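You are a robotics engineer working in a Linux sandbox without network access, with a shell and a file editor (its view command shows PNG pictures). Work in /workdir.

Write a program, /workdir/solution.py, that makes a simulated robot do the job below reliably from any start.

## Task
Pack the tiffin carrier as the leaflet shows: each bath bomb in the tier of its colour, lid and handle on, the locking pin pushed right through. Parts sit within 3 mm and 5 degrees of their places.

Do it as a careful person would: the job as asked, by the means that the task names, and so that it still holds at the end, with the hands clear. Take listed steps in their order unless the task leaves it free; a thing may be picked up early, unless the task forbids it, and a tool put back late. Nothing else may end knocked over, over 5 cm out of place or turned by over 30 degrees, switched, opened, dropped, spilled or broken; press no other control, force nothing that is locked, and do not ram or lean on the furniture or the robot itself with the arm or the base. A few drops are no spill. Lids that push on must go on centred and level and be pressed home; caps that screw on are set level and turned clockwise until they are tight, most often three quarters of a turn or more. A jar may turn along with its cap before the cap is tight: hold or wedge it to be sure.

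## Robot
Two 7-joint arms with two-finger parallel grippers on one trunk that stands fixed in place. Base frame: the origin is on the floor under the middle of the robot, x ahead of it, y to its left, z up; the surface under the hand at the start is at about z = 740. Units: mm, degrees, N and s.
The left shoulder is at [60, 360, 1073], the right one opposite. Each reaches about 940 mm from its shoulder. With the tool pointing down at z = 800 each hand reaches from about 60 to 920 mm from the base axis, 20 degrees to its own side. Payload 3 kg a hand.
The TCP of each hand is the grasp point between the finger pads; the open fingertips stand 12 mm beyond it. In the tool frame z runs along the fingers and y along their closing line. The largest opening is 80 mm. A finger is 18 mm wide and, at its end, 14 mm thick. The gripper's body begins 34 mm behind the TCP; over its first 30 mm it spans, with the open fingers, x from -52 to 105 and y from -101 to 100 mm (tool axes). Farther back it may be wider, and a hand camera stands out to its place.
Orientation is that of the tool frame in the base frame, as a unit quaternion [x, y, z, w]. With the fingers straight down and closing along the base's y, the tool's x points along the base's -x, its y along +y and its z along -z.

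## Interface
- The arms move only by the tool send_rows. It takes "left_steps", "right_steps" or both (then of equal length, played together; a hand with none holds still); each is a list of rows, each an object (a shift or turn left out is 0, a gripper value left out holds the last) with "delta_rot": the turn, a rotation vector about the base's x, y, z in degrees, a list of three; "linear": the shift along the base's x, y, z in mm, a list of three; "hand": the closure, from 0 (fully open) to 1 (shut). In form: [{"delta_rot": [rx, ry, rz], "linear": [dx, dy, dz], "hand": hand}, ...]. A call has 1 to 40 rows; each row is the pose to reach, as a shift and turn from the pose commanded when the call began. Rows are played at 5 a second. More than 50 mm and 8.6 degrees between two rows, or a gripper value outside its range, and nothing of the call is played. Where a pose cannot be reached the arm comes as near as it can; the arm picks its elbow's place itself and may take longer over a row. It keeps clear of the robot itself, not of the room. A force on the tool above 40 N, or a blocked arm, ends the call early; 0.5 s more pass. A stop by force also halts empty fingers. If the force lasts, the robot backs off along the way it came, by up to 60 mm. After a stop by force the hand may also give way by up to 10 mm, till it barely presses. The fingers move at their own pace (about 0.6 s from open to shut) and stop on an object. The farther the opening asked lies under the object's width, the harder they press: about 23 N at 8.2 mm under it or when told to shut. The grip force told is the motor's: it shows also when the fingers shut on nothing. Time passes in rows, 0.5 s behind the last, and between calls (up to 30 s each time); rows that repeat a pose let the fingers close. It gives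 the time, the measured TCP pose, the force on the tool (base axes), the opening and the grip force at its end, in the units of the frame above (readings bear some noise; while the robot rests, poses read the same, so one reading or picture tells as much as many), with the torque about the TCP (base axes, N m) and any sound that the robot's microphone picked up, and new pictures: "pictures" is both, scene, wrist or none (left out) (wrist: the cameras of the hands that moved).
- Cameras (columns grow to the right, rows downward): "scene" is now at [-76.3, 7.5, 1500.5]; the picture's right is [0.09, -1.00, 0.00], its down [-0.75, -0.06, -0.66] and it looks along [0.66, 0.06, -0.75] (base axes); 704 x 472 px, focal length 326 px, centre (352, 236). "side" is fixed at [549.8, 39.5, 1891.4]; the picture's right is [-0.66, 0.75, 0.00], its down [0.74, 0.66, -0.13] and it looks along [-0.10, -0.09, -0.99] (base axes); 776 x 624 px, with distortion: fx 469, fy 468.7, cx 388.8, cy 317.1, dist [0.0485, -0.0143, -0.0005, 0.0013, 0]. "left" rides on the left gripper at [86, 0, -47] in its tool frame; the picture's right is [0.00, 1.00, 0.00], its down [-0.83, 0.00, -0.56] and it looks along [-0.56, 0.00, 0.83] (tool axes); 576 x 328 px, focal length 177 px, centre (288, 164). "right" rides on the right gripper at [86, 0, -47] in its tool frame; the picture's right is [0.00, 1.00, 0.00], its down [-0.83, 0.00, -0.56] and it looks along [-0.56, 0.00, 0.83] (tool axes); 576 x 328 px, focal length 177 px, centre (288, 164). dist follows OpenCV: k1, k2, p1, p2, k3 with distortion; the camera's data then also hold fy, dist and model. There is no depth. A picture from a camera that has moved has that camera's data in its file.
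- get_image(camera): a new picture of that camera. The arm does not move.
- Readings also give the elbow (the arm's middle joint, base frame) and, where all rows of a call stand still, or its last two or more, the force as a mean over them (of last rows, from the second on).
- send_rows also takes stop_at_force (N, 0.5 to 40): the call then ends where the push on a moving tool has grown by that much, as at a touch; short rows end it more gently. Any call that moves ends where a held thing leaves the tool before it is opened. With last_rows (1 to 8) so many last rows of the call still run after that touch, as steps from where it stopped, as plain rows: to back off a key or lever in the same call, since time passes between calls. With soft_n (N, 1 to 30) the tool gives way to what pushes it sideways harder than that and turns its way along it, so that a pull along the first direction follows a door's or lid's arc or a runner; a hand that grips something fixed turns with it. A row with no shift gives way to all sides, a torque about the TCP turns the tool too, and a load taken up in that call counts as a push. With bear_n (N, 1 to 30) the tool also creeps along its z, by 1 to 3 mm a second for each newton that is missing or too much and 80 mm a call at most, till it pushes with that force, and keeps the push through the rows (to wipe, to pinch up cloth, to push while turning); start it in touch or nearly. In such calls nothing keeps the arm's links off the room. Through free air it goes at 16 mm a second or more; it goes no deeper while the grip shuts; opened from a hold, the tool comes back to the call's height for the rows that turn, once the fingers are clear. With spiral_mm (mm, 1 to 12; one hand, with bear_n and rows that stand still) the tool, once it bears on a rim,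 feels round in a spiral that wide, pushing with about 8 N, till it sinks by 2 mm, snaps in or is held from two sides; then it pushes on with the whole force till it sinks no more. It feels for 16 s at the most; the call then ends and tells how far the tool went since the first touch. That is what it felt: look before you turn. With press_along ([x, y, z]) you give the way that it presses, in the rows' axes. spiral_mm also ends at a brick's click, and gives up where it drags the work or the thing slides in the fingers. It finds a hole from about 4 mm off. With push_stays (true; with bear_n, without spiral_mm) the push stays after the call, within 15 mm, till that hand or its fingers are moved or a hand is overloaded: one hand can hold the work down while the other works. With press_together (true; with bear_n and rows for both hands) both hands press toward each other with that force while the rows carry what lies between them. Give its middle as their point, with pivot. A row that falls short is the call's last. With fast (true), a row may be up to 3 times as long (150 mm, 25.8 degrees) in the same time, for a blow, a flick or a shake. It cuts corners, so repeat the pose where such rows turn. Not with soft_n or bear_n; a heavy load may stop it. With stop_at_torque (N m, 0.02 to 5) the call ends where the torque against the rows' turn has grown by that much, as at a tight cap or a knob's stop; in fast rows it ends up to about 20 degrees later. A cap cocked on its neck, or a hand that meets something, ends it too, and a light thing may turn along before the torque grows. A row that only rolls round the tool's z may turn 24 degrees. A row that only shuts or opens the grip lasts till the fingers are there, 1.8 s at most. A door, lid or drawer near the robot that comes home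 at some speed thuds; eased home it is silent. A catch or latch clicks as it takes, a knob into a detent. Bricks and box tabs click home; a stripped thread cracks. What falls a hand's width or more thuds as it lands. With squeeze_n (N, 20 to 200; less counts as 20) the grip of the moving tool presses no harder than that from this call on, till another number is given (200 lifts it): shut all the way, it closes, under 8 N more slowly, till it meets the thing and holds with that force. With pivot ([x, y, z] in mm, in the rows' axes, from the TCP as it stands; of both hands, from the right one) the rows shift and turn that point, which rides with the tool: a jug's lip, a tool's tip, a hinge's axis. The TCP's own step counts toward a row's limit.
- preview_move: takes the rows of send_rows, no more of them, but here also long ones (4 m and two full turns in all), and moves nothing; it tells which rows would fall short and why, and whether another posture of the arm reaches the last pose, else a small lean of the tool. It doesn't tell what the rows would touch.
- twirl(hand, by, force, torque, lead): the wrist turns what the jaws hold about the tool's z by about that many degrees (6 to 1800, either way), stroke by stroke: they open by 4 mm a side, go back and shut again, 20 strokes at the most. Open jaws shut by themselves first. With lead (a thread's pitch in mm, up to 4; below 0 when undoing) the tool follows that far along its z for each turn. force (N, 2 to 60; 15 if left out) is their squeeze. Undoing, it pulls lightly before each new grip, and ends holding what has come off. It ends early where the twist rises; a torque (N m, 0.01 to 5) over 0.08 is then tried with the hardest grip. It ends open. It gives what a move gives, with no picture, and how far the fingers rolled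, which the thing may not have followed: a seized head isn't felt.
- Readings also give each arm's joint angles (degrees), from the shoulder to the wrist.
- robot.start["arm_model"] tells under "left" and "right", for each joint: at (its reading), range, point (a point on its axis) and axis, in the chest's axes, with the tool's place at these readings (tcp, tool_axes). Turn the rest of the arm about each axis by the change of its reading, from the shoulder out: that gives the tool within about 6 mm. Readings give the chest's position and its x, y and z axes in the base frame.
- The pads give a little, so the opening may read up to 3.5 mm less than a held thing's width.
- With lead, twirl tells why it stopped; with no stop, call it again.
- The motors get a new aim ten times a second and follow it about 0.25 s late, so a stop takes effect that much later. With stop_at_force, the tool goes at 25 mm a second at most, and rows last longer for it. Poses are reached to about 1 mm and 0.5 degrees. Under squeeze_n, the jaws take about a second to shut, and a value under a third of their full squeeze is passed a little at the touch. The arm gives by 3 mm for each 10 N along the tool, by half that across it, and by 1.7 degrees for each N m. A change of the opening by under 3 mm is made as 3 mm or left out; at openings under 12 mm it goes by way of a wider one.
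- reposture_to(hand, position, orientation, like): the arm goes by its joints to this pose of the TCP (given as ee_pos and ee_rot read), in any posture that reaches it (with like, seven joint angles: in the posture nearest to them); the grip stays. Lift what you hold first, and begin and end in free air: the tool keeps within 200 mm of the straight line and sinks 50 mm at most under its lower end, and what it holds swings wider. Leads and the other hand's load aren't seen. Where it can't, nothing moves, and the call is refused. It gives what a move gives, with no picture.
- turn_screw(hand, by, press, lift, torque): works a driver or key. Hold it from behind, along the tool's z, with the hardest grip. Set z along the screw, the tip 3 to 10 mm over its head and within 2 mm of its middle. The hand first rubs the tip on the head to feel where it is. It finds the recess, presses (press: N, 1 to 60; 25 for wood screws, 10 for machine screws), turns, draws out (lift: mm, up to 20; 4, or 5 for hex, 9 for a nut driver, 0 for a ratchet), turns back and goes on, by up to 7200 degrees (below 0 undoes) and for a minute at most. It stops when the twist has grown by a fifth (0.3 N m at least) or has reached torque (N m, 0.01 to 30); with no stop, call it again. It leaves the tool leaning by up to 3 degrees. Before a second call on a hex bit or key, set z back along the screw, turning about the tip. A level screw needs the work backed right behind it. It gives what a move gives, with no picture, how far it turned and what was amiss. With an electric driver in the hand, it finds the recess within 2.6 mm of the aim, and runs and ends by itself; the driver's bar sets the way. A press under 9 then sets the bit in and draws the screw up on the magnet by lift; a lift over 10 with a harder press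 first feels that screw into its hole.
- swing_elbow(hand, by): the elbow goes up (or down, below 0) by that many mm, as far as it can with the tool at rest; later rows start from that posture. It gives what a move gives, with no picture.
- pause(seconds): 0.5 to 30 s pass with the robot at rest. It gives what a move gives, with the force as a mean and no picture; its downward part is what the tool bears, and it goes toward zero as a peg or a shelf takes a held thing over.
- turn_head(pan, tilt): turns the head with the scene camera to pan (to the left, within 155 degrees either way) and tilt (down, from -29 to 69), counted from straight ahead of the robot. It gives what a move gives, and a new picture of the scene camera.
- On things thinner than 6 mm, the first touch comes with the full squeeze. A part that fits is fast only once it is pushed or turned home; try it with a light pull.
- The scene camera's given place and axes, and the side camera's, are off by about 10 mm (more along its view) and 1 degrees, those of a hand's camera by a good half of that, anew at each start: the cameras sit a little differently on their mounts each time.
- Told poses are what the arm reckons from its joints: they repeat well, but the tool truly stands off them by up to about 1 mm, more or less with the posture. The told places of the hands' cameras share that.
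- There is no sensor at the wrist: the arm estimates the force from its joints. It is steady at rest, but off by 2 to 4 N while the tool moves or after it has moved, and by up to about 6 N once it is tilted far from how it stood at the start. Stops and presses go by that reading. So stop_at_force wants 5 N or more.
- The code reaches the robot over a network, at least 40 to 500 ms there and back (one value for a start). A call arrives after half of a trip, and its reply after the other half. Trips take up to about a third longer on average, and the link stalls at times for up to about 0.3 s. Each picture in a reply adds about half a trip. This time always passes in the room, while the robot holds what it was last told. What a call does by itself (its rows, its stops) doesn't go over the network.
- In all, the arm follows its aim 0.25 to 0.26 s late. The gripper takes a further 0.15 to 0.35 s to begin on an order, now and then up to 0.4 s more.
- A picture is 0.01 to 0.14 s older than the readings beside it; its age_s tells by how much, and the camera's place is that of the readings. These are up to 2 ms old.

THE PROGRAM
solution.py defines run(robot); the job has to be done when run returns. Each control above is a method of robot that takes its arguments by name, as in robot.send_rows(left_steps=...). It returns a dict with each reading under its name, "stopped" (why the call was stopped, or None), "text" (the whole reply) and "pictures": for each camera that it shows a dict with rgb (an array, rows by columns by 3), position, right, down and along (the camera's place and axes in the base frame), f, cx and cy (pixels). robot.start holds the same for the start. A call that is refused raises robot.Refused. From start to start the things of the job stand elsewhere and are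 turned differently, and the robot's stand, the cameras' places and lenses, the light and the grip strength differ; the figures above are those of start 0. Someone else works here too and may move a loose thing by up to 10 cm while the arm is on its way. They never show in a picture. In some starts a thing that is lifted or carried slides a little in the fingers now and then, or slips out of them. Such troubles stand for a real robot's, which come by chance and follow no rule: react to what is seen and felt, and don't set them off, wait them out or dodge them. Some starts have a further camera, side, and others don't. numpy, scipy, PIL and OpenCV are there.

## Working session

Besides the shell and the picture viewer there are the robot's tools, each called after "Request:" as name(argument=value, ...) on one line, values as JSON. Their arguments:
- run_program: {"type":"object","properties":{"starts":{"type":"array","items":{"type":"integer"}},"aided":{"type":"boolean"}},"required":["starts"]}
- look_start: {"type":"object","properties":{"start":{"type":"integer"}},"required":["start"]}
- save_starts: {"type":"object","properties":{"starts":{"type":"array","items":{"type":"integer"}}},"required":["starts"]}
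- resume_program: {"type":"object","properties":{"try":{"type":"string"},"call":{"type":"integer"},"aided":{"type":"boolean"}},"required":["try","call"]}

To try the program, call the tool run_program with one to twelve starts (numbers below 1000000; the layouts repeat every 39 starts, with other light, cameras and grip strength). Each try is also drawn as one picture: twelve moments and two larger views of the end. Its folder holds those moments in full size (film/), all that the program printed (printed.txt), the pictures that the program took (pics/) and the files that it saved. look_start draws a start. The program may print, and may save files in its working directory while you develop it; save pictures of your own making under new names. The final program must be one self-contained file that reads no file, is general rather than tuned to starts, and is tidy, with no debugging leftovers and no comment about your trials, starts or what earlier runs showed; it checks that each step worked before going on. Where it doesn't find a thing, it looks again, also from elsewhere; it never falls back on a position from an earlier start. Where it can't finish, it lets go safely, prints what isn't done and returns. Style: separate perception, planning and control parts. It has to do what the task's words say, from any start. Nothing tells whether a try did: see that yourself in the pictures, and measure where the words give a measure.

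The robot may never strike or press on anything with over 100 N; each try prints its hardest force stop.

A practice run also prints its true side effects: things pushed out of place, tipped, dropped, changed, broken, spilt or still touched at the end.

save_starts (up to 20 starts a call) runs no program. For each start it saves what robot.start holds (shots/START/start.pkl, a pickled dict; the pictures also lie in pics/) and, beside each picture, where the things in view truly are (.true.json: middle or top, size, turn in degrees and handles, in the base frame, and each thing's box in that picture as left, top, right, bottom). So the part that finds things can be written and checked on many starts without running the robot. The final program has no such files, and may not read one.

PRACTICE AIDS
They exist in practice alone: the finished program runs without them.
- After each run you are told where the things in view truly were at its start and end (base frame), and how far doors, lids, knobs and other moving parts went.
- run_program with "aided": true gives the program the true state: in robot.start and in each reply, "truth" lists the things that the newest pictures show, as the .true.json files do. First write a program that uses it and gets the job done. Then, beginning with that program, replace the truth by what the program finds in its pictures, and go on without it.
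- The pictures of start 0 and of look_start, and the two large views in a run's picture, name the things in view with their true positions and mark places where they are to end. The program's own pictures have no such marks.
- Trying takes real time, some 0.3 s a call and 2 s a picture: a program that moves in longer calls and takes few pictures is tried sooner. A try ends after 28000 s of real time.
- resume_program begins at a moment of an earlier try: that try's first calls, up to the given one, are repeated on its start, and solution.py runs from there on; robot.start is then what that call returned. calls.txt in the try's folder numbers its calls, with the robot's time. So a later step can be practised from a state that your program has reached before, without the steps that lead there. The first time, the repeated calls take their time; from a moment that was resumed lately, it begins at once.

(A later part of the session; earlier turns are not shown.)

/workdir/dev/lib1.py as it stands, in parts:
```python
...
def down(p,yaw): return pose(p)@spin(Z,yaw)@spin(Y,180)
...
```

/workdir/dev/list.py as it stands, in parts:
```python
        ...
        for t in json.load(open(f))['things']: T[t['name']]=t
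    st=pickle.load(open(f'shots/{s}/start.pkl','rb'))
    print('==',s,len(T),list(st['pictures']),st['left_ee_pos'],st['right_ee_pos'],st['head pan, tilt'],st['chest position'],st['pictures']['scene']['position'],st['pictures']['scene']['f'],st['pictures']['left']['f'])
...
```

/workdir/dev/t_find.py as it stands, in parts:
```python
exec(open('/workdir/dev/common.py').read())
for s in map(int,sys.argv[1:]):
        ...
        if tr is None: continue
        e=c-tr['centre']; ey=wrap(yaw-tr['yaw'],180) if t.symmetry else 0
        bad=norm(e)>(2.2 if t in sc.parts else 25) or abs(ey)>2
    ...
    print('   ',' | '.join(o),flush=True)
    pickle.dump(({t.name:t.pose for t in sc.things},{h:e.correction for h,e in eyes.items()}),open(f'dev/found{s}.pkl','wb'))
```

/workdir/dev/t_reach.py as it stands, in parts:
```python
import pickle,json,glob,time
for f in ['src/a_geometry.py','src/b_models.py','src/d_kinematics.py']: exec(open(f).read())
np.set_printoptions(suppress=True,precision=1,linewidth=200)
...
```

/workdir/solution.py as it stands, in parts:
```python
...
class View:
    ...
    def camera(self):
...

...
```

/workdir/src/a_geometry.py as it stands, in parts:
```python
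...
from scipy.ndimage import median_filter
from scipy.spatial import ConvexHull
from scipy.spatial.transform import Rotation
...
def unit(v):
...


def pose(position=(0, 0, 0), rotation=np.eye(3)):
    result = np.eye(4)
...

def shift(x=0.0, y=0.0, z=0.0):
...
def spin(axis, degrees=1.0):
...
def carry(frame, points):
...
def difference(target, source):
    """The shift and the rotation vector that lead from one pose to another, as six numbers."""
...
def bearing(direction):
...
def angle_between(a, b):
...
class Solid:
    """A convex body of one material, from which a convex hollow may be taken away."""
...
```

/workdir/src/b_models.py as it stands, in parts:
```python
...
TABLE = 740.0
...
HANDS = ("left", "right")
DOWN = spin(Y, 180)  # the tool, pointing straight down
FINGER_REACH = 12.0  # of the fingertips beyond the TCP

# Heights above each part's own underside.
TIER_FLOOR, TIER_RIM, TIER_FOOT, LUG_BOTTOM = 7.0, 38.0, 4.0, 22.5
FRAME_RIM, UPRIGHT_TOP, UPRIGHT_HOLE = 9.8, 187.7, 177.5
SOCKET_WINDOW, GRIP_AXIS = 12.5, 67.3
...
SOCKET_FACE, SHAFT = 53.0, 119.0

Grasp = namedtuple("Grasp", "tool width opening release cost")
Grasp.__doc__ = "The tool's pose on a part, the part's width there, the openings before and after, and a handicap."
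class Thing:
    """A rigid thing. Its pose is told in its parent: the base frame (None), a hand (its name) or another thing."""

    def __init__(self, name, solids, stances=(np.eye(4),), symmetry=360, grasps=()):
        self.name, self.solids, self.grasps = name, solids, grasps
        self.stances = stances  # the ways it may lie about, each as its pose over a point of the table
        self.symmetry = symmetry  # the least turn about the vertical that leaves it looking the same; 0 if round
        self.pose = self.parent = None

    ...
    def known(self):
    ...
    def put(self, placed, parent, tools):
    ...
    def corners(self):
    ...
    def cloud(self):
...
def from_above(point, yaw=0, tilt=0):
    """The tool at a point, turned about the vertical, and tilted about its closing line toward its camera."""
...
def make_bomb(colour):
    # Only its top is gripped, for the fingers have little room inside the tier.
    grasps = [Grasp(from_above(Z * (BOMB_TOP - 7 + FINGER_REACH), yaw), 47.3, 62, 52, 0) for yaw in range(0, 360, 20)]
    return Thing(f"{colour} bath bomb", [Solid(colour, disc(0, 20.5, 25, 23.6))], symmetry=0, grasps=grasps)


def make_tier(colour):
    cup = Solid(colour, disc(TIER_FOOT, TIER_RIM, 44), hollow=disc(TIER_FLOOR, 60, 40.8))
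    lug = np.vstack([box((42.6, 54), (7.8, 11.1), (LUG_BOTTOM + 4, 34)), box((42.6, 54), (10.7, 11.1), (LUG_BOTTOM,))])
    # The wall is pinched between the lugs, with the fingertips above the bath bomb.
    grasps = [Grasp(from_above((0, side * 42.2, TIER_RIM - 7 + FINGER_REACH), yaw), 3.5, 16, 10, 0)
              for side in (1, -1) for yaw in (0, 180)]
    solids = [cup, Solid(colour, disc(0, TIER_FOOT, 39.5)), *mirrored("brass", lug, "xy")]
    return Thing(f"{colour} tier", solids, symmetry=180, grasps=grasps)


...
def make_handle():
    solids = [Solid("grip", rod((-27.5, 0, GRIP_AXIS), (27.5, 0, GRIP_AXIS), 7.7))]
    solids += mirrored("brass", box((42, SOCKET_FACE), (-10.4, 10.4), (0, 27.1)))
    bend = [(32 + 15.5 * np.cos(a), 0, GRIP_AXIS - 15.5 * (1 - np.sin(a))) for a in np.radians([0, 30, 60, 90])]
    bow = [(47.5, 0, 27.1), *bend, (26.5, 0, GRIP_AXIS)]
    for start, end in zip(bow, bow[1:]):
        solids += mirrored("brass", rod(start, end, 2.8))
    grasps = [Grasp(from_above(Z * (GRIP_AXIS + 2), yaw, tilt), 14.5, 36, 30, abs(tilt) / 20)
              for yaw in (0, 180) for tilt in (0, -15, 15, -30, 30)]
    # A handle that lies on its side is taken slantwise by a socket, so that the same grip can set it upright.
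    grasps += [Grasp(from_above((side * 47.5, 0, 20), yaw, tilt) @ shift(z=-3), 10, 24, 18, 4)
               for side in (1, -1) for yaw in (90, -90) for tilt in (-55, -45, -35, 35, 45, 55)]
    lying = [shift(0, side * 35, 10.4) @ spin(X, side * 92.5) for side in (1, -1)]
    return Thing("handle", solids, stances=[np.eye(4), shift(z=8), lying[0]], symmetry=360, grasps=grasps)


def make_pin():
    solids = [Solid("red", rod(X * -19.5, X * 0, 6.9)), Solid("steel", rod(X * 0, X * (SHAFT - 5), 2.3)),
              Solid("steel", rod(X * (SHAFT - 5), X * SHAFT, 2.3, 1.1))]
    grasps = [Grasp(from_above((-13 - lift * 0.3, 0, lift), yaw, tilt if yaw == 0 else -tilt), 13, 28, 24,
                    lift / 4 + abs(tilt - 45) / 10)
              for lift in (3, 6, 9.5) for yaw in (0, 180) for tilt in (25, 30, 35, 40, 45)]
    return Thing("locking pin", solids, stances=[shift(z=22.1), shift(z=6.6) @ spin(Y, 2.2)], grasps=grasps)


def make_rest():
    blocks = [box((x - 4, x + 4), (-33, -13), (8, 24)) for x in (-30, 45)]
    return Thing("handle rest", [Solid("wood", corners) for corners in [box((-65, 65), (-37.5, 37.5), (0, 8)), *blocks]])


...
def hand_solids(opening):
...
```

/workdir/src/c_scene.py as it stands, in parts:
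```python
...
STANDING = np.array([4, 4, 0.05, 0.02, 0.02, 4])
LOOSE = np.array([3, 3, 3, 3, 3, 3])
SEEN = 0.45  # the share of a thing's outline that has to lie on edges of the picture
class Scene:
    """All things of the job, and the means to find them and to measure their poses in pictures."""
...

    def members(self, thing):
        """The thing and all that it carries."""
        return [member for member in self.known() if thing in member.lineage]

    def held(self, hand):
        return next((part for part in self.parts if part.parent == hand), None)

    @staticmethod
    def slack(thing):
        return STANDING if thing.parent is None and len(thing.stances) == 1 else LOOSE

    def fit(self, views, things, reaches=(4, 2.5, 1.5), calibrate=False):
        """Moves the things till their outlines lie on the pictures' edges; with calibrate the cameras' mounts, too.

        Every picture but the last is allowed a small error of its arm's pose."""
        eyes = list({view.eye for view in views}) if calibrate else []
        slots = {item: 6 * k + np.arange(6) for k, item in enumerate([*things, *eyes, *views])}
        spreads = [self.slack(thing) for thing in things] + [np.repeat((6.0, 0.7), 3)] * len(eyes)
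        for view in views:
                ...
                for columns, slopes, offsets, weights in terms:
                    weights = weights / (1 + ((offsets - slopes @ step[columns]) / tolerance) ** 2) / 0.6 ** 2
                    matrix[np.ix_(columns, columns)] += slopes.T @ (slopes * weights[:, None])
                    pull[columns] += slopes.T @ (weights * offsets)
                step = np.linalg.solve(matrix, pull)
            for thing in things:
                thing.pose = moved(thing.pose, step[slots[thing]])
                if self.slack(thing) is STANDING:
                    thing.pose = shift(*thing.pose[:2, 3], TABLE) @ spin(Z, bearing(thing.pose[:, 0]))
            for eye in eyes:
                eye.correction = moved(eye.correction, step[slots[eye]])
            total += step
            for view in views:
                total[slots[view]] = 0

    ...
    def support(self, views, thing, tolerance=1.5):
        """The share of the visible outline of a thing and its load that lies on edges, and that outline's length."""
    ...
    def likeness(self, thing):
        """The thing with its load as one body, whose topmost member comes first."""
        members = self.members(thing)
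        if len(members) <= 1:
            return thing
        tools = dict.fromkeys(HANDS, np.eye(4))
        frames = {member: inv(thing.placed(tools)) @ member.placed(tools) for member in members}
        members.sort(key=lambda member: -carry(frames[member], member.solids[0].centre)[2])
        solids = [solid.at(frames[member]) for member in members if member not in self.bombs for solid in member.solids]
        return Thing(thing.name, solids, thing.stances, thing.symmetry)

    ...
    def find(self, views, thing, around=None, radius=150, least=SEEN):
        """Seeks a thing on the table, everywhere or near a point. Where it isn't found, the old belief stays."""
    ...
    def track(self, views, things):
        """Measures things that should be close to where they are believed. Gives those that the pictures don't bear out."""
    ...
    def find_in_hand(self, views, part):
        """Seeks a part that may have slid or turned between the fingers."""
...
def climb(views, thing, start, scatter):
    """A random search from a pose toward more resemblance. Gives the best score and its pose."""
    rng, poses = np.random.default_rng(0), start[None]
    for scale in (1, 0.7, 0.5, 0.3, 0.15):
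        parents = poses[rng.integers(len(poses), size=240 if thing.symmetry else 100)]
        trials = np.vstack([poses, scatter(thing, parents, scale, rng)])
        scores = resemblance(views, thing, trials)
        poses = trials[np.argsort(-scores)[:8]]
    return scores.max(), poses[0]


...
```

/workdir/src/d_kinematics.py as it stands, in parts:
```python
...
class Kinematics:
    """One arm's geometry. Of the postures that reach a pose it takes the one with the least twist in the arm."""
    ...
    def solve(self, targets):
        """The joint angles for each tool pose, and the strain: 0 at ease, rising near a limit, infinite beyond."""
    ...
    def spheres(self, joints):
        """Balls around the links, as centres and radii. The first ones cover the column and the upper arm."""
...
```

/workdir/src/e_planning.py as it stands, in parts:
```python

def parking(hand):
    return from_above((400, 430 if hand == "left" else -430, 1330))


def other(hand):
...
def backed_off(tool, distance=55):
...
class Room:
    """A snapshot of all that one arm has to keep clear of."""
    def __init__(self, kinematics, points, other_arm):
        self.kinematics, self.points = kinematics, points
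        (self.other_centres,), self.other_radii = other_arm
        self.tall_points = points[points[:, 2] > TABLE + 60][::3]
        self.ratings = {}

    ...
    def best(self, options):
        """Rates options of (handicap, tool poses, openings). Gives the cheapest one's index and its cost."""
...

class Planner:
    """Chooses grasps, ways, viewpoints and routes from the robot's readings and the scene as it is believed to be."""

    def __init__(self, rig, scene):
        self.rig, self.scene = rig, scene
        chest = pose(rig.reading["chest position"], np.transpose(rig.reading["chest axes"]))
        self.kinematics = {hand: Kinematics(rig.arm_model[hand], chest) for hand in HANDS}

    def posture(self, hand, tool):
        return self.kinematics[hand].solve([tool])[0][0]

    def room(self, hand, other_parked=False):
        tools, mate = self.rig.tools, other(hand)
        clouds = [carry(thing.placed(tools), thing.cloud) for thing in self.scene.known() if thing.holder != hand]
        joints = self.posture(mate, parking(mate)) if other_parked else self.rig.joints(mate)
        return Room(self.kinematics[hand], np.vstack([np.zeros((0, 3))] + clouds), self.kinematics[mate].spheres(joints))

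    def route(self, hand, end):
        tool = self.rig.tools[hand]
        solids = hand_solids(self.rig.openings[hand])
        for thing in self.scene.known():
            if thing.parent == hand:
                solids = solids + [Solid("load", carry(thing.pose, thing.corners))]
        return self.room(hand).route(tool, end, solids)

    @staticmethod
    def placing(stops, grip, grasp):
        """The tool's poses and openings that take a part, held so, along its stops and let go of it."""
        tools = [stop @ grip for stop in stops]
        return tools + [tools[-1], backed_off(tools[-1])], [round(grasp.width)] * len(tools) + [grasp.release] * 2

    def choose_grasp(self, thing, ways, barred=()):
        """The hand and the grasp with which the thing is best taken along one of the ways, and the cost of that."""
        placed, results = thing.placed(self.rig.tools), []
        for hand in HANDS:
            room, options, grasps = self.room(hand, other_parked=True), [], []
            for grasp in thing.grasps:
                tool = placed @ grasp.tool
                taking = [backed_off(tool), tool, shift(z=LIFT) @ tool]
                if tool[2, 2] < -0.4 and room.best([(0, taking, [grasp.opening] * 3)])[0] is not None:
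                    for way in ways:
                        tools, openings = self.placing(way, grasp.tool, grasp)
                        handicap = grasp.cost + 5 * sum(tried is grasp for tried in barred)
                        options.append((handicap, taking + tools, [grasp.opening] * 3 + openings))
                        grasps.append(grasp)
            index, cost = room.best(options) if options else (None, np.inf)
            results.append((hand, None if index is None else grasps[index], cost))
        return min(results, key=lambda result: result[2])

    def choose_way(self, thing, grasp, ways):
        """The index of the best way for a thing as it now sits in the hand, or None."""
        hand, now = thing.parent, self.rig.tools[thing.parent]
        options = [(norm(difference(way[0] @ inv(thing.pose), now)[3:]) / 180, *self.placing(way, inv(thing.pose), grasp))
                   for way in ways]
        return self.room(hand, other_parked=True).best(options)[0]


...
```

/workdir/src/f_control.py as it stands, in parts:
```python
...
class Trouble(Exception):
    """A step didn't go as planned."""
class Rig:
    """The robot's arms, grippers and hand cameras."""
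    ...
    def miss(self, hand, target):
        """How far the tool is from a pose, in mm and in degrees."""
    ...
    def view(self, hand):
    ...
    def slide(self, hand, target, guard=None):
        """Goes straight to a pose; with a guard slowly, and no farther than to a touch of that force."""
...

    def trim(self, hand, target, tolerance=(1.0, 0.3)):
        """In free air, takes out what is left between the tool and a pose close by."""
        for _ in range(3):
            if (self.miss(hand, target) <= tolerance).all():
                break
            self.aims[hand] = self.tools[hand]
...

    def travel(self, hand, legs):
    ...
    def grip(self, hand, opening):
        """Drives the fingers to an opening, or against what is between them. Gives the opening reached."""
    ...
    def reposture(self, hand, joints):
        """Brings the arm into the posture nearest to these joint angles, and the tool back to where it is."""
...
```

```bash
cd /workdir && python - <<'E'
p='src/b_models.py'; s=open(p).read()
s=s.replace('''FINGER_REACH = 12.0  # of the fingertips beyond the TCP
''','''FINGER_REACH = 12.0  # of the fingertips beyond the TCP
CAMERA = shift(86, 0, -47) @ spin(Y, -34)  # on the tool; it looks along its z
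''')
s=s.replace('''    def __init__(self, name, solids, stances=(np.eye(4),), symmetry=360, grasps=()):
        self.name, self.solids, self.grasps = name, solids, grasps
        self.stances = stances  # the ways it may lie about, each as its pose over a point of the table
        self.symmetry = symmetry  # the least turn about the vertical that leaves it looking the same; 0 if round
''','''    def __init__(self, name, solids, stances=(np.eye(4),), twins=(np.eye(4),), grasps=()):
        self.name, self.solids, self.grasps = name, solids, grasps
        self.stances = stances  # how it may lie about, each as its pose over a point of the table; the plainest first
        self.twins = twins  # turns that leave it looking the same
''')
s=s.replace('''Grasp = namedtuple(''','''ROUND, TWOFOLD = [spin(Z, yaw) for yaw in range(0, 360, 20)], [spin(Z, 0), spin(Z, 180)]

Grasp = namedtuple(''')
s=s.replace("symmetry=0","twins=ROUND").replace("symmetry=180","twins=TWOFOLD").replace("symmetry=360","twins=TWOFOLD")
s=s.replace('''    lying = [shift(0, side * 35, 10.4) @ spin(X, side * 92.5) for side in (1, -1)]
    return Thing("handle", solids, stances=[np.eye(4), shift(z=8), lying[0]], twins=TWOFOLD, grasps=grasps)''','''    stances = [np.eye(4), shift(z=8), shift(0, 35, 10.4) @ spin(X, 92.5)]
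    return Thing("handle", solids, stances, TWOFOLD, grasps)''')
a=s.index("    grasps = [Grasp(from_above((-13 - lift"); b=s.index("def make_rest")
s=s[:a]+'''    # The hand leans back from the tip, clear of the handle and with its camera over the shaft.
    grasps = [Grasp(from_above((-12 - lift * 0.3, 0, lift), 180, -tilt), 13, 28, 24, lift / 4 + (45 - tilt) / 10)
              for lift in (3, 6, 9.5) for tilt in (25, 30, 35, 40, 45)]
    stances = [shift(z=6.6) @ spin(Y, 2.2), shift(z=22.1)]
    return Thing("locking pin", solids, stances, [spin(X, roll) for roll in (0, -15, 15, -30, 30, -45, 45)], grasps)


'''+s[b:]
open(p,'w').write(s)

p='src/c_scene.py'; s=open(p).read()
s=s.replace("thing.stances, thing.symmetry)","thing.stances, thing.twins)").replace("size=240 if thing.symmetry else 100","size=100 if thing.twins is ROUND else 240")
s=s.replace('''    @staticmethod
    def slack(thing):
        return STANDING if thing.parent is None and len(thing.stances) == 1 else LOOSE
''','''    def slack(self, thing):
        return STANDING if len(thing.stances) == 1 and thing.parent in (None, *self.tiers) else LOOSE
''')
s=s.replace('''                    thing.pose = shift(*thing.pose[:2, 3], TABLE) @ spin(Z, bearing(thing.pose[:, 0]))''','''                    height = TABLE if thing.parent is None else TIER_FLOOR
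                    thing.pose = shift(*thing.pose[:2, 3], height) @ spin(Z, bearing(thing.pose[:, 0]))''')
open(p,'w').write(s)

p='src/d_kinematics.py'; s=open(p).read(); open(p,'w').write(s.strip()+"\n\n\n")
p='src/f_control.py'; s=open(p).read(); s=s.replace("tolerance=(1.0, 0.3)","tolerance=(0.8, 0.5)"); open(p,'w').write(s.strip()+"\n\n\n")

p='src/e_planning.py'; s=open(p).read()
s=s.replace('''def parking(hand):
    return from_above((400, 430 if hand == "left" else -430, 1330))
''','''Step = namedtuple("Step", "part target ways tolerance watched", defaults=(0.8, False))
Step.__doc__ = """A part goes to its seat on a target (None: the table) along one of the ways, each a list of stops in the
target's frame. At each stop it is aligned within the tolerance; if the step is watched, with the other hand's camera."""
LIFT = 35  # how far a part is first raised


def ways_along(part, *paths):
    return [[stop @ twin for stop in path] for path in paths for twin in part.twins]


def leaflet_steps(scene):
    """The job's steps in their order."""
    def stacking(part, level):
        # A part enters between the uprights from the side, with its lugs over their tops, and then goes down.
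        seat, entry = FRAME_RIM - TIER_FOOT + level * (TIER_RIM - TIER_FOOT), UPRIGHT_TOP - LUG_BOTTOM + 5
        sinking = [shift(z=height) for height in (entry, entry - 18, seat + TIER_FOOT + 3, seat)]
        return Step(part, scene.frame, ways_along(part, *([shift(0, y, entry)] + sinking for y in (58, -58))))

    steps = []
    for level, (bomb, tier) in enumerate(zip(scene.bombs, scene.tiers)):
        lowering = [shift(z=height) for height in (TIER_RIM + 8, TIER_FLOOR + 4, TIER_FLOOR)]
        steps += [Step(bomb, tier, ways_along(bomb, lowering)), stacking(tier, level)]
    capping = [shift(z=height) for height in (UPRIGHT_TOP + 12, UPRIGHT_TOP + 3, UPRIGHT_TOP - 8, UPRIGHT_HOLE - SOCKET_WINDOW)]
    depths = (-14, -3, 15, 2 * SOCKET_FACE - 4, SHAFT - 0.5)
    threading = [[end @ shift(depth - SHAFT - SOCKET_FACE, 0, SOCKET_WINDOW) for depth in depths] for end in TWOFOLD]
    return steps + [stacking(scene.lid, len(scene.tiers)),
                    Step(scene.handle, scene.frame, ways_along(scene.handle, capping), 0.6),
                    Step(scene.pin, scene.handle, ways_along(scene.pin, *threading), 0.6, True)]


def offset(part, placed, wanted):
    """How far a part is from a pose, in mm at its farthest corner."""
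    return norm(carry(placed, part.corners) - carry(wanted, part.corners), axis=1).max()


def seating(step):
    """How far a part that lies on its target is from its seat, in mm and degrees."""
    misses = np.array([difference(step.part.pose, way[-1]) for way in step.ways])
    if len(step.part.twins) > 2:  # a turn about its own axis makes no odds
        axis = difference(step.part.twins[1], step.part.twins[0])[3:]
        misses[:, 3:] = np.cross(misses[:, 3:], unit(axis))
    return min(norm(misses.reshape(-1, 2, 3), axis=2), key=sum)


def parking(hand):
    return from_above((400, 430 if hand == "left" else -430, 1330))


def survey_poses(hand):
    side = 1 if hand == "left" else -1
    spots = ((400, 330, 0), (520, 400, -70), (620, 200, -170), (540, 80, -90), (440, 40, 10), (520, 130, 80))
    return [from_above((x, side * y, TABLE + 320), side * yaw) for x, y, yaw in spots]


def facing(point, yaw, tilt, distance):
    """The tool's pose from which its camera looks at a point, along that bearing."""
    tool = from_above((0, 0, 0), yaw, tilt)
    return pose(point - carry(tool @ CAMERA, Z * distance)) @ tool
''')
s=s.replace('''        (self.other_centres,), self.other_radii = other_arm
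''','''        centres, radii = other_arm
        self.other_centres, self.other_radii = centres.reshape(-1, 3), np.tile(radii, len(centres))
''')
s=s[:s.index("class Planner:")]+'''class Planner:
    """Chooses grasps, ways, viewpoints and routes from the robot's readings and the scene as it is believed to be."""

    def __init__(self, rig, scene):
        self.rig, self.scene = rig, scene
        chest = pose(rig.reading["chest position"], np.transpose(rig.reading["chest axes"]))
        self.kinematics = {hand: Kinematics(rig.arm_model[hand], chest) for hand in HANDS}

    def posture(self, hand, tool):
        return self.kinematics[hand].solve([tool])[0][0]

    def room(self, hand, other_tools=None):
        """What the hand has to keep clear of, with the other hand where it is or at all of the given poses."""
        tools, mate = self.rig.tools, other(hand)
        clouds = [carry(thing.placed(tools), thing.cloud) for thing in self.scene.known() if thing.holder != hand]
        joints = self.rig.joints(mate) if other_tools is None else self.kinematics[mate].solve(other_tools)[0]
        return Room(self.kinematics[hand], np.vstack([np.zeros((0, 3))] + clouds), self.kinematics[mate].spheres(joints))

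    def free_room(self, hand):
        return self.room(hand, [parking(other(hand))])

    def route(self, hand, end):
        solids, load = hand_solids(self.rig.openings[hand]), self.scene.held(hand)
        if load:
            solids = solids + [Solid("load", carry(load.pose, load.corners))]
        return self.room(hand).route(self.rig.tools[hand], end, solids)

    def goal(self, step, stop):
        """Where the part is at a stop, in the base frame."""
        return stop if step.target is None else step.target.placed(self.rig.tools) @ stop

    def placing(self, step, way, grip, grasp):
        """The tool's poses and openings that take a part, held so, along a way and let go of it."""
        tools = [self.goal(step, stop) @ grip for stop in way]
        return tools + [tools[-1], backed_off(tools[-1])], [round(grasp.width)] * len(tools) + [grasp.release] * 2

    def choose_grasp(self, step, placed, failed=()):
        """The hand and the grasp with which the part, lying so, is best taken for the step; None if there is none."""
        choice, least = None, np.inf
        for hand in HANDS:
            room, options, grasps = self.free_room(hand), [], []
            for grasp in step.part.grasps:
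                tool = placed @ grasp.tool
                taking = [backed_off(tool), tool, shift(z=LIFT) @ tool]
                if tool[2, 2] < -0.4 and room.best([(0, taking, [grasp.opening] * 3)])[0] is not None:
                    handicap = grasp.cost + 5 * sum(tried is grasp for tried in failed)
                    for way in step.ways:
                        tools, openings = self.placing(step, way, grasp.tool, grasp)
                        options.append((handicap, taking + tools, [grasp.opening] * 3 + openings))
                        grasps.append(grasp)
            index, cost = room.best(options) if options else (None, np.inf)
            if cost < least:
                choice, least = (hand, grasps[index]), cost
        return choice

    def choose_way(self, step, grasp):
        """The best way for the part as it now sits in the hand; None if there is none."""
        hand, options = step.part.holder, []
        for way in step.ways:
            tools, openings = self.placing(step, way, inv(step.part.pose), grasp)
            options.append((norm(difference(tools[0], self.rig.tools[hand])[3:]) / 180, tools, openings))
        index = self.free_room(hand).best(options)[0]
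        return None if index is None else step.ways[index]

    def free_spots(self, part):
        """A few spots of the table with room for the part, those between the two arms first."""
        spots = np.mgrid[340:700:20, -300:301:20].reshape(2, -1).T
        taken = [carry(thing.placed(self.rig.tools), thing.cloud[::7])[:, :2]
                 for thing in self.scene.known() if part not in thing.lineage]
        room = KDTree(np.vstack(taken)).query(spots)[0] - norm(part.corners[:, :2], axis=1).max()
        costs = np.where(room > 25, norm((spots - (480, 0)) / (2, 1), axis=1) - 3 * np.minimum(room, 70), np.inf)
        for _ in range(8):
            if np.isfinite(costs.min()):
                spot = spots[costs.argmin()]
                costs[norm(spots - spot, axis=1) < 70] = np.inf
                yield spot

    def lay_bys(self, step):
        """Yields steps that set the part down on the table where a hand can take it for the given step."""
        part = step.part
        for spot in self.free_spots(part):
            for yaw in range(0, 360 // len(part.twins) if part.twins in (ROUND, TWOFOLD) else 360, 45):
                placed = shift(*spot, TABLE) @ spin(Z, yaw) @ part.stances[0]
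                if self.choose_grasp(step, placed):
                    yield Step(part, None, ways_along(part, [shift(z=height) @ placed for height in (LIFT, 4, 0)]), 1.5)

    def viewpoint(self, hand, point, yaws, tilts, distances, other_tools):
        """The best pose to look at a point from, of all that combine the values given; earlier ones are preferred."""
        choices = itertools.product(*map(enumerate, (yaws, tilts, distances)))
        options = [(i / 2 + j + 1.5 * k, [facing(point, yaw, tilt, distance)], [80])
                   for (i, yaw), (j, tilt), (k, distance) in choices]
        index = self.room(hand, other_tools).best(options)[0]
        return None if index is None else options[index][1][0]

    def lookouts(self, point):
        """Yields hands and poses from which to seek a thing: around the point if there is one, then over all the table."""
        if point is not None:
            hands = HANDS if point[1] > 0 else HANDS[::-1]
            for hand, yaw in itertools.product(hands, (0, 100, -100)):
                tool = self.viewpoint(hand, point, (yaw, yaw + 30, yaw - 30), (0,), (300, 380), [parking(other(hand))])
                if tool is not None:
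                    yield hand, tool
        for hand in HANDS:
            for tool in survey_poses(hand):
                yield hand, tool


'''
s=s.replace("0, 360 // len(part.twins) if part.twins in (ROUND, TWOFOLD) else 360, 45","0, 1 if part.twins is ROUND else 180 if part.twins is TWOFOLD else 360, 45")
open(p,'w').write(s)
p='src/a_geometry.py'; s=open(p).read(); s=s.replace("import ConvexHull","import ConvexHull, KDTree"); open(p,'w').write(s)
E
cat > src/g_job.py <<'E'
# ======================================================================================
# The job
# ======================================================================================

GUARD = 8.0  # the force at which a move near other things ends
SEATED = (2.3, 3.5)  # mm and degrees


class Packer:
    """Works through the steps, and decides each move from what was last seen and felt."""

    def __init__(self, robot):
        self.rig, self.scene = Rig(robot), Scene()
        self.planner, self.steps = Planner(self.rig, self.scene), leaflet_steps(self.scene)
        self.grasp = None  # by which the part in hand was taken
        self.failed_grasps = []
        self.astray = {}  # things that aren't where they were, each with the point around which to seek it

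    # ---- Moving about

    def go(self, hand, tool):
        legs = self.planner.route(hand, tool)
        if legs is None:
            raise Trouble(f"the {hand} hand has no free way")
        self.rig.travel(hand, legs)

    def park(self, hand):
        if self.rig.miss(hand, parking(hand))[0] > 10:
            self.go(hand, parking(hand))
            posture = self.planner.posture(hand, parking(hand))
            if not self.scene.held(hand) and np.abs(posture - self.rig.joints(hand)).max() > 35:
                self.rig.reposture(hand, posture)

    def visit(self, hand, tool):
        self.park(other(hand))
        self.go(hand, tool)

    def placed(self, thing):
        return thing.placed(self.rig.tools)

    # ---- Looking

    def survey(self):
        """Looks over the table with both hands, finds all things and learns how the cameras sit."""
        scene, views = self.scene, []
        for hand in HANDS:
            self.park(hand)
        for hand, tool in self.planner.lookouts(None):
            self.visit(hand, tool)
            views.append(self.rig.view(hand))
        plain = [part for part in (*scene.tiers, *scene.bombs, scene.lid) if scene.find(views, part, least=0.15)]
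        scene.fit(views, plain, (6, 4, 2.5, 2), calibrate=True)
        for thing in scene.things:
            if not scene.find(views, thing) and thing in scene.parts:
                self.astray[thing] = self.placed(thing)[:3, 3] if thing.known else None
        scene.fit(views, [part for part in scene.parts if part not in self.astray], (2, 1.5), calibrate=True)

    def seek(self, thing):
        """Looks for a thing from one place after another, till two pictures agree on it."""
        around, views = self.astray[thing], []
        for hand, tool in self.planner.lookouts(around):
            self.visit(hand, tool)
            views.append(self.rig.view(hand))
            if len(views) > 1 and self.scene.find(views[-6:], thing, around if len(views) < 5 else None):
                del self.astray[thing]
                return
        raise Trouble(f"the {thing} is nowhere to be seen")

    def lose(self, thing):
        """Notes that a thing has to be sought on the table."""
        self.astray[thing] = np.r_[self.placed(thing)[:2, 3], TABLE]
        thing.put(self.placed(thing), None, self.rig.tools)
        raise Trouble(f"the {thing} isn't where it was")

    def check_hold(self, part):
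        if abs(self.rig.openings[part.parent] - self.grasp.width) > max(2.5, 0.4 * self.grasp.width):
            self.lose(part)

    def measure(self, views, things):
        """Measures the things, and makes sure that their neighbours are still in place."""
        scene = self.scene
        for thing in scene.track(views, things):
            if thing.parent in HANDS:
                if not scene.find_in_hand(views, thing):
                    raise Trouble(f"the {thing} can't be made out in the hand")
            elif thing.parent is not None or not scene.find(views[-1:], thing, self.placed(thing)[:3, 3]):
                self.lose(thing)
        for thing in scene.parts:
            if thing.known and thing.parent is None and thing not in things and thing not in self.astray:
                share, length = scene.support(views[-1:], thing, 3)
                if length > 40 and share < SEEN / 2:
                    self.lose(thing)

    # ---- Taking and placing

    def pick(self, step):
        part, rig = step.part, self.rig
        plans = (self.planner.choose_grasp(aim, self.placed(part), self.failed_grasps)
                 for aim in itertools.chain([step], self.planner.lay_bys(step)))
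        hand, grasp = next(filter(None, plans), (None, None))
        if hand is None:
            raise Trouble(f"no hand can take the {part}")
        planned = self.placed(part)
        rig.grip(hand, grasp.opening)
        self.visit(hand, backed_off(planned @ grasp.tool))
        views = []
        for distance in (25, 0, 0):
            views.append(rig.view(hand))
            self.measure(views[-1:], [part])
            if offset(part, self.placed(part), planned) > (8 if distance else 3):
                rig.slide(hand, backed_off(planned @ grasp.tool))
                raise Trouble(f"the {part} has moved")
            self.scene.fit(views, [part], (2,))
            planned = self.placed(part)
            target = backed_off(planned @ grasp.tool, distance)
            if rig.miss(hand, target)[0] > 1 and not rig.slide(hand, target, GUARD):
                self.failed_grasps.append(grasp)
                rig.slide(hand, backed_off(target))
                raise Trouble(f"the hand met something on its way to the {part}")
        if abs(rig.grip(hand, 0) - grasp.width) > 2.5:
            self.failed_grasps.append(grasp)
            rig.grip(hand, grasp.release)
            rig.slide(hand, backed_off(target))
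            raise Trouble(f"the fingers missed the {part}")
        self.grasp, part.parent, part.pose = grasp, hand, inv(grasp.tool)
        rig.slide(hand, shift(z=LIFT) @ target)
        self.check_hold(part)
        self.measure([rig.view(hand)], [part])

    def align(self, step, stop, hands):
        """Brings the held part to a stop, by pictures that show it together with its target."""
        part, rig = step.part, self.rig
        for _ in range(5):
            self.check_hold(part)
            self.measure([rig.view(hand) for hand in hands], [part, step.target] if step.target else [part])
            goal = self.planner.goal(step, stop)
            if offset(part, self.placed(part), goal) < step.tolerance:
                return
            rig.aims[part.parent] = rig.tools[part.parent]
            if not rig.slide(part.parent, goal @ inv(part.pose), GUARD):
                raise Trouble(f"the {part} is caught")

    def post_watcher(self, step, way):
        """Puts the other hand where its camera sees the way from the side."""
        hand, watcher = step.part.parent, other(step.part.parent)
        tools = self.planner.placing(step, way, inv(step.part.pose), self.grasp)[0]
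        seat = self.planner.goal(step, way[-1])
        yaws = [bearing(seat[:, 0]) + side * angle for angle in (75, 60, 90, 45) for side in (1, -1)]
        tool = self.planner.viewpoint(watcher, seat[:3, 3], yaws, (35, 25, 15), (170, 200, 240, 300), tools)
        if tool is None:
            return [hand]
        self.rig.grip(watcher, 80)
        self.go(watcher, tool)
        return [hand, watcher]

    def place(self, step, way):
        part, hand, rig = step.part, step.part.parent, self.rig

        def tool_at(stop):
            return self.planner.goal(step, stop) @ inv(part.pose)

        self.visit(hand, tool_at(way[0]))
        hands = self.post_watcher(step, way) if step.watched else [hand]
        for stop, following in zip(way, way[1:]):
            self.align(step, stop, hands)
            if not rig.slide(hand, tool_at(following), GUARD) and following is not way[-1]:
                raise Trouble(f"the {part} is caught")
        self.measure([rig.view(hand) for hand in hands], [part, step.target] if step.target else [part])
        rig.grip(hand, self.grasp.release)
        part.put(self.placed(part), step.target, rig.tools)
        rig.slide(hand, backed_off(rig.tools[hand]))
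        self.measure([rig.view(hand) for hand in hands], [part, step.target] if step.target else [part])

    def deliver(self, step):
        """Takes the held part to its seat, or else to where it can be taken anew."""
        for aim in itertools.chain([step], self.planner.lay_bys(step)):
            way = self.planner.choose_way(aim, self.grasp)
            if way:
                return self.place(aim, way)
        raise Trouble(f"the {step.part} can't be put anywhere")

    # ---- The whole

    @staticmethod
    def done(step):
        return step.part.parent is step.target and (seating(step) < SEATED).all()

    def advance(self, step):
        if self.astray:
            self.seek(next(iter(self.astray)))
        elif step.part.parent in HANDS:
            self.deliver(step)
        else:
            self.pick(step)

    def work(self):
        self.survey()
        for step in self.steps:
            while not self.done(step):
                self.advance(step)
        for hand in HANDS:
            self.park(hand)


def run(robot):
    Packer(robot).work()
E
cat > dev/tail.py <<'E'


# ---------------- development instrumentation ----------------
import time as _time, traceback as _tb, pickle as _pk, base64 as _b64, functools as _ft
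np.set_printoptions(suppress=True, linewidth=200, precision=1)
_LOG = open("log.txt", "w"); _N = {"calls": 0, "pics": 0}; _P = []; _VIEWS = []
def _log(*a): print(f"[{_N['calls']}]", *a, file=_LOG, flush=True)
class _Count:
    def __init__(s, r): s._r = r; s.start = r.start; s.Refused = r.Refused
    def __getattr__(s, n):
        f = getattr(s._r, n)
        def g(**k):
            _N["calls"] += 1; out = f(**k)
            if n == "get_image": _N["pics"] += 1
            if out.get("stopped"): _log("  STOPPED", n, out["stopped"])
            if out.get("truth"): _N["truth"] = out["truth"]
            m = [l for l in out.get("text", "").splitlines() if "sound" in l.lower() or "heard" in l.lower()]
            if m: _log("  SOUND", m)
            return out
        return g
def _wrap(cls, name, before=None, after=None):
    f = getattr(cls, name)
    @_ft.wraps(f)
    def g(self, *a, **k):
        if before: before(self, *a, **k)
        t = _time.process_time(); r = f(self, *a, **k)
        if after: after(self, r, _time.process_time() - t, *a, **k)
        return r
    setattr(cls, name, g)
def _rel(t):
    p = _P[0]
    if t.parent in HANDS: return f"{t}@{t.parent} slip {difference(t.pose @ p.grasp.tool, np.eye(4))}"
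    return f"{t}@{t.parent} {t.pose[:3,3]} yaw {bearing(t.pose[:,0]):.1f} tilt {angle_between(t.pose[:3,2],Z):.1f}"
def _state(p):
    return dict(things={t.name: (str(t.parent), t.pose) for t in p.scene.things}, eyes={h: (e.correction, e.table_hues) for h, e in p.rig.eyes.items()},
                grasp=p.grasp and tuple(p.grasp), model=p.rig.arm_model, calls=_N["calls"], chest=(p.rig.reading["chest position"], p.rig.reading["chest axes"]))
def _save(p): _pk.dump(_state(p), open(f"state{_N['calls']}.pkl", "wb"))
def _restore(p, st):
    by = {t.name: t for t in p.scene.things}; by.update({"None": None, "left": "left", "right": "right"})
    for n, (par, po) in st["things"].items(): by[n].parent, by[n].pose = by[par], po
    for h, (c, hu) in st["eyes"].items(): p.rig.eyes[h].correction, p.rig.eyes[h].table_hues = c, hu
    p.grasp = st["grasp"] and Grasp(*st["grasp"]); _N["calls"] = st["calls"]
def _view_after(s, v, t, hand):
    v.index = _N["pics"]; _VIEWS.append(dict(index=v.index, hand=hand, tools=v.tools, openings=v.openings, calls=_N["calls"], before=_state(_P[0])))
def _measure_after(s, r, t, views, things):
    _log("    pic", [v.index for v in views], f"{t:.1f}s", " | ".join(f"{_rel(x)} sup %.2f/%d" % s.scene.support(views, x) for x in things))
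    for v in views: _VIEWS[v.index - 1]["after"] = _state(s)
def _slide_after(s, r, t, hand, target, guard=None):
    if guard: _log("    slide", r, "miss", difference(target, s.tools[hand]), "F", np.array(s.reading[hand + "_contact_force"]))
_wrap(Rig, "view", after=_view_after)
_wrap(Rig, "slide", after=_slide_after)
_wrap(Rig, "grip", after=lambda s, r, t, h, o: _log("    grip", h, o, "->", r))
_wrap(Rig, "reposture", after=lambda s, r, t, h, j: _log("    reposture", h, s.joints(h)))
_wrap(Packer, "measure", after=_measure_after)
_wrap(Packer, "go", after=lambda s, r, t, h, tool: _log("  go", h, tool[:3, 3].round(), f"{t:.1f}s", s.rig.miss(h, tool), s.rig.joints(h).round().astype(int), "dq", np.abs(s.rig.joints(h) - s.planner.posture(h, tool)).max().round()))
_wrap(Packer, "advance", before=lambda s, st: (_save(s), _log("ADVANCE", st.part, st.part.parent, list(s.astray))), after=lambda s, r, t, st: _log(f"  cpu {t:.0f}s", seating(st) if st.part.parent is st.target else ""))
_wrap(Packer, "align", before=lambda s, st, stop, *a: _log("  align", stop[:3, 3]), after=lambda s, r, t, st, stop, *a: _log("    left", difference(s.planner.goal(st, stop), s.placed(st.part))))
_wrap(Packer, "lose", before=lambda s, t: _log("  LOSE", t))
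_wrap(Scene, "find_in_hand", after=lambda s, r, t, v, p: _log("    FIND_IN_HAND", p, r))
_wrap(Packer, "survey", after=lambda s, r, t: _log(f"survey {t:.0f}s", *[difference(e.correction, np.eye(4)) for e in s.rig.eyes.values()], *["\n   " + _rel(x) for x in s.scene.known()]))
_init = Trouble.__init__
def _ti(s, *a): _init(s, *a); _log("  TROUBLE", *a); _N.setdefault("troubles", []).append(f"{_N['calls']}:{a[0]}")
Trouble.__init__ = _ti
def run(robot):
    st = _pk.loads(_b64.b64decode(RESUME)) if RESUME else None
    r = _Count(robot)
    if st: r.start = dict(robot.start, arm_model=st["model"])
    p = Packer(r); _P.append(p)
    if st: _restore(p, st); p.survey = lambda: None
    try: (experiment if "experiment" in globals() else Packer.work)(p)
    except Exception: _log(_tb.format_exc()); print("EXC", _tb.format_exc().splitlines()[-1][:150])
    _pk.dump(_VIEWS, open("views.pkl", "wb")); _save(p)
    print("calls", _N["calls"], "pics", _N["pics"], "troubles", _N.get("troubles", [])[:8])
E
cat > dev/build.py <<'E'
import sys,glob,base64,pickle
# build.py final | dev [state.pkl] [experiment.py]
s="".join(open(f).read() for f in sorted(glob.glob('/workdir/src/[a-z]_*.py')))
if sys.argv[1]=='dev':
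    r=''
    for a in sys.argv[2:]:
        if a.endswith('.pkl'): r=base64.b64encode(open(a,'rb').read()).decode()
    s+=f"\nRESUME={r!r}\n"+open('/workdir/dev/tail.py').read()
    for a in sys.argv[2:]:
        if a.endswith('.py'): s+=open(a).read()
compile(s,'solution.py','exec'); open('/workdir/solution.py','w').write(s); print(len(s.splitlines()),'lines')
E
cat > dev/t_plan.py <<'E'
exec(open('/workdir/dev/common.py').read())
class R: pass
for s in map(int,sys.argv[1:]):
    r=R(); r.start=pickle.load(open(f'shots/{s}/start.pkl','rb')); rig=Rig(r); sc=Scene(); pl=Planner(rig,sc)
    P,C=pickle.load(open(f'dev/found{s}.pkl','rb'))
    for t in sc.things: t.pose=P[t.name]
    o=[]
    for st in leaflet_steps(sc):
        t0=time.time(); c=pl.choose_grasp(st,st.part.placed(rig.tools)); tag=''
        if c is None:
            for aim in pl.lay_bys(st):
                c=pl.choose_grasp(aim,st.part.placed(rig.tools))
                if c: tag=f' via {aim.ways[0][-1][:2,3].round()} by {c[0][0]}'; st.part.put(aim.ways[0][-1],None,rig.tools); c=pl.choose_grasp(st,st.part.pose); break
        o.append(f"{st.part.name[0]+st.part.name.split()[-1][:3]} {c and c[0][0]} {c and round(c[1].cost,1)}{tag} {time.time()-t0:.0f}s")
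        st.part.parent,st.part.pose=st.target,st.ways[0][-1]
    print(s,' | '.join(o),flush=True)
E
sed -i 's/if t.symmetry else 0/if t.twins is not ROUND else 0/' dev/t_find.py
(python dev/t_plan.py 0 3 4 6 11 16 > /tmp/a.txt 2>&1 &  python dev/t_plan.py 18 19 24 27 34 37 > /tmp/b.txt 2>&1; wait); cat /tmp/a.txt /tmp/b.txt
```

```text
0 gbom l 0 2s | gtie l 0 0s | ybom l 0 2s | ytie l 0 0s | pbom l 0 1s | ptie l 0 0s | bbom l 0 1s | btie l 0 0s | llid r 0 1s | hhan r 0.0 1s | lpin r 1.5 2s
3 gbom l 0 2s | gtie l 0 0s | ybom l 0 1s | ytie l 0 0s | pbom l 0 1s | ptie l 0 0s | bbom l 0 1s | btie l 0 0s | llid r 0 1s | hhan r 1.5 1s | lpin r 2.9 1s
4 gbom l 0 3s | gtie l 0 0s | ybom l 0 2s | ytie r 0 0s | pbom l 0 2s | ptie l 0 0s | bbom None None 7s | btie l 0 0s | llid r 0 1s | hhan r 0.0 1s | lpin r 1.8 3s
6 gbom l 0 2s | gtie l 0 0s | ybom l 0 1s | ytie l 0 0s | pbom l 0 2s | ptie l 0 0s | bbom l 0 2s | btie l 0 0s | llid l 0 via [480.   0.] by r 7s | hhan None None 40s | lpin r 4.4 1s
11 gbom l 0 via [520. 240.] by r 7s | gtie l 0 0s | ybom l 0 1s | ytie r 0 0s | pbom l 0 1s | ptie r 0 0s | bbom l 0 1s | btie l 0 0s | llid l 0 2s | hhan l 0.8 1s | lpin r 1.8 3s
16 gbom l 0 2s | gtie l 0 0s | ybom r 0 2s | ytie l 0 0s | pbom l 0 2s | ptie l 0 0s | bbom r 0 2s | btie r 0 0s | llid r 0 1s | hhan None None 53s | lpin r 1.8 2s
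18 gbom l 0 2s | gtie l 0 0s | ybom l 0 2s | ytie r 0 0s | pbom l 0 1s | ptie r 0 0s | bbom l 0 via [400.   0.] by r 4s | btie l 0 0s | llid r 0 2s | hhan r 0.0 1s | lpin l 1.5 3s
19 gbom l 0 2s | gtie l 0 0s | ybom r 0 1s | ytie r 0 0s | pbom l 0 1s | ptie l 0 0s | bbom l 0 1s | btie l 0 0s | llid r 0 2s | hhan l 0.8 1s | lpin r 3.0 2s
24 gbom l 0 via [640.  20.] by r 8s | gtie l 0 0s | ybom l 0 1s | ytie r 0 0s | pbom l 0 2s | ptie l 0 0s | bbom r 0 2s | btie r 0 0s | llid r 0 2s | hhan None None 47s | lpin r 2.2 3s
27 gbom l 0 2s | gtie l 0 0s | ybom l 0 1s | ytie r 0 0s | pbom l 0 2s | ptie l 0 0s | bbom l 0 1s | btie r 0 0s | llid r 0 2s | hhan r 0.0 1s | lpin r 1.8 5s
34 gbom l 0 via [ 600. -140.] by r 6s | gtie l 0 0s | ybom l 0 1s | ytie r 0 0s | pbom l 0 1s | ptie l 0 0s | bbom r 0 2s | btie r 0 0s | llid r 0 1s | hhan l 0.0 1s | lpin r 1.8 3s
37 gbom l 0 3s | gtie l 0 0s | ybom l 0 1s | ytie r 0 0s | pbom l 0 1s | ptie l 0 0s | bbom l 0 1s | btie l 0 0s | llid r 0 2s | hhan l 0.0 1s | lpin None None 115s
```

```bash
cd /workdir && python dev/build.py dev
```

```text
1466 lines
```

Request:
run_program(starts=[0], aided=true)

```text
start 0: the program ran to its end; ended at 140 s after 70 calls; force stops 0; side effects: tk bomb green is still touched; picture: runs/010_start0/film.png
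truly, at the start (base frame, mm): tiffin frame middle [644.0, 48.0, 834.0], turned 86.0 degrees; green tier middle [724.0, 439.0, 759.0], turned -61.0 degrees; green bath bomb middle [449.0, -9.0, 751.0], turned -10.0 degrees; yellow tier middle [525.0, 249.0, 759.0], turned -100.0 degrees; yellow bath bomb middle [452.0, -192.0, 751.0], turned 158.0 degrees; pink tier middle [652.0, 247.0, 759.0], turned 175.0 degrees; pink bath bomb middle [386.0, -90.0, 751.0], turned -137.0 degrees; blue tier middle [539.0, 418.0, 759.0], turned -142.0 degrees; blue bath bomb middle [531.0, -39.0, 751.0], turned -112.0 degrees; tiffin lid middle [536.0, -355.0, 755.0], turned 97.0 degrees; tiffin handle middle [593.0, -155.0, 786.0], turned -79.0 degrees; locking pin middle [552.0, -167.0, 763.0], turned -79.0 degrees; handle rest middle [574.0, -159.0, 752.0], turned -79.0 degrees; leaflet middle [869.0, 126.0, 873.0], turned -97.0 degrees
truly, at the end (base frame, mm): tiffin frame middle [644.0, 48.0, 834.0], turned 86.0 degrees; green tier middle [724.0, 439.0, 759.0], turned -61.0 degrees; green bath bomb middle [724.0, 439.0, 765.0], turned -29.0 degrees; yellow tier middle [525.0, 249.0, 759.0], turned -100.0 degrees; yellow bath bomb middle [452.0, -192.0, 751.0], turned 158.0 degrees; pink tier middle [652.0, 247.0, 759.0], turned 175.0 degrees; pink bath bomb middle [386.0, -90.0, 751.0], turned -137.0 degrees; blue tier middle [539.0, 418.0, 759.0], turned -142.0 degrees; blue bath bomb middle [531.0, -39.0, 751.0], turned -112.0 degrees; tiffin lid middle [536.0, -355.0, 755.0], turned 97.0 degrees; tiffin handle middle [593.0, -155.0, 786.0], turned -79.0 degrees; locking pin middle [552.0, -167.0, 763.0], turned -79.0 degrees; leaflet middle [869.0, 126.0, 873.0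], turned -97.0 degrees
EXC <run_path>.Trouble: the green bath bomb can't be made out in the hand
calls 70 pics 28 troubles ["70:the green bath bomb can't be made out in the hand"]
```

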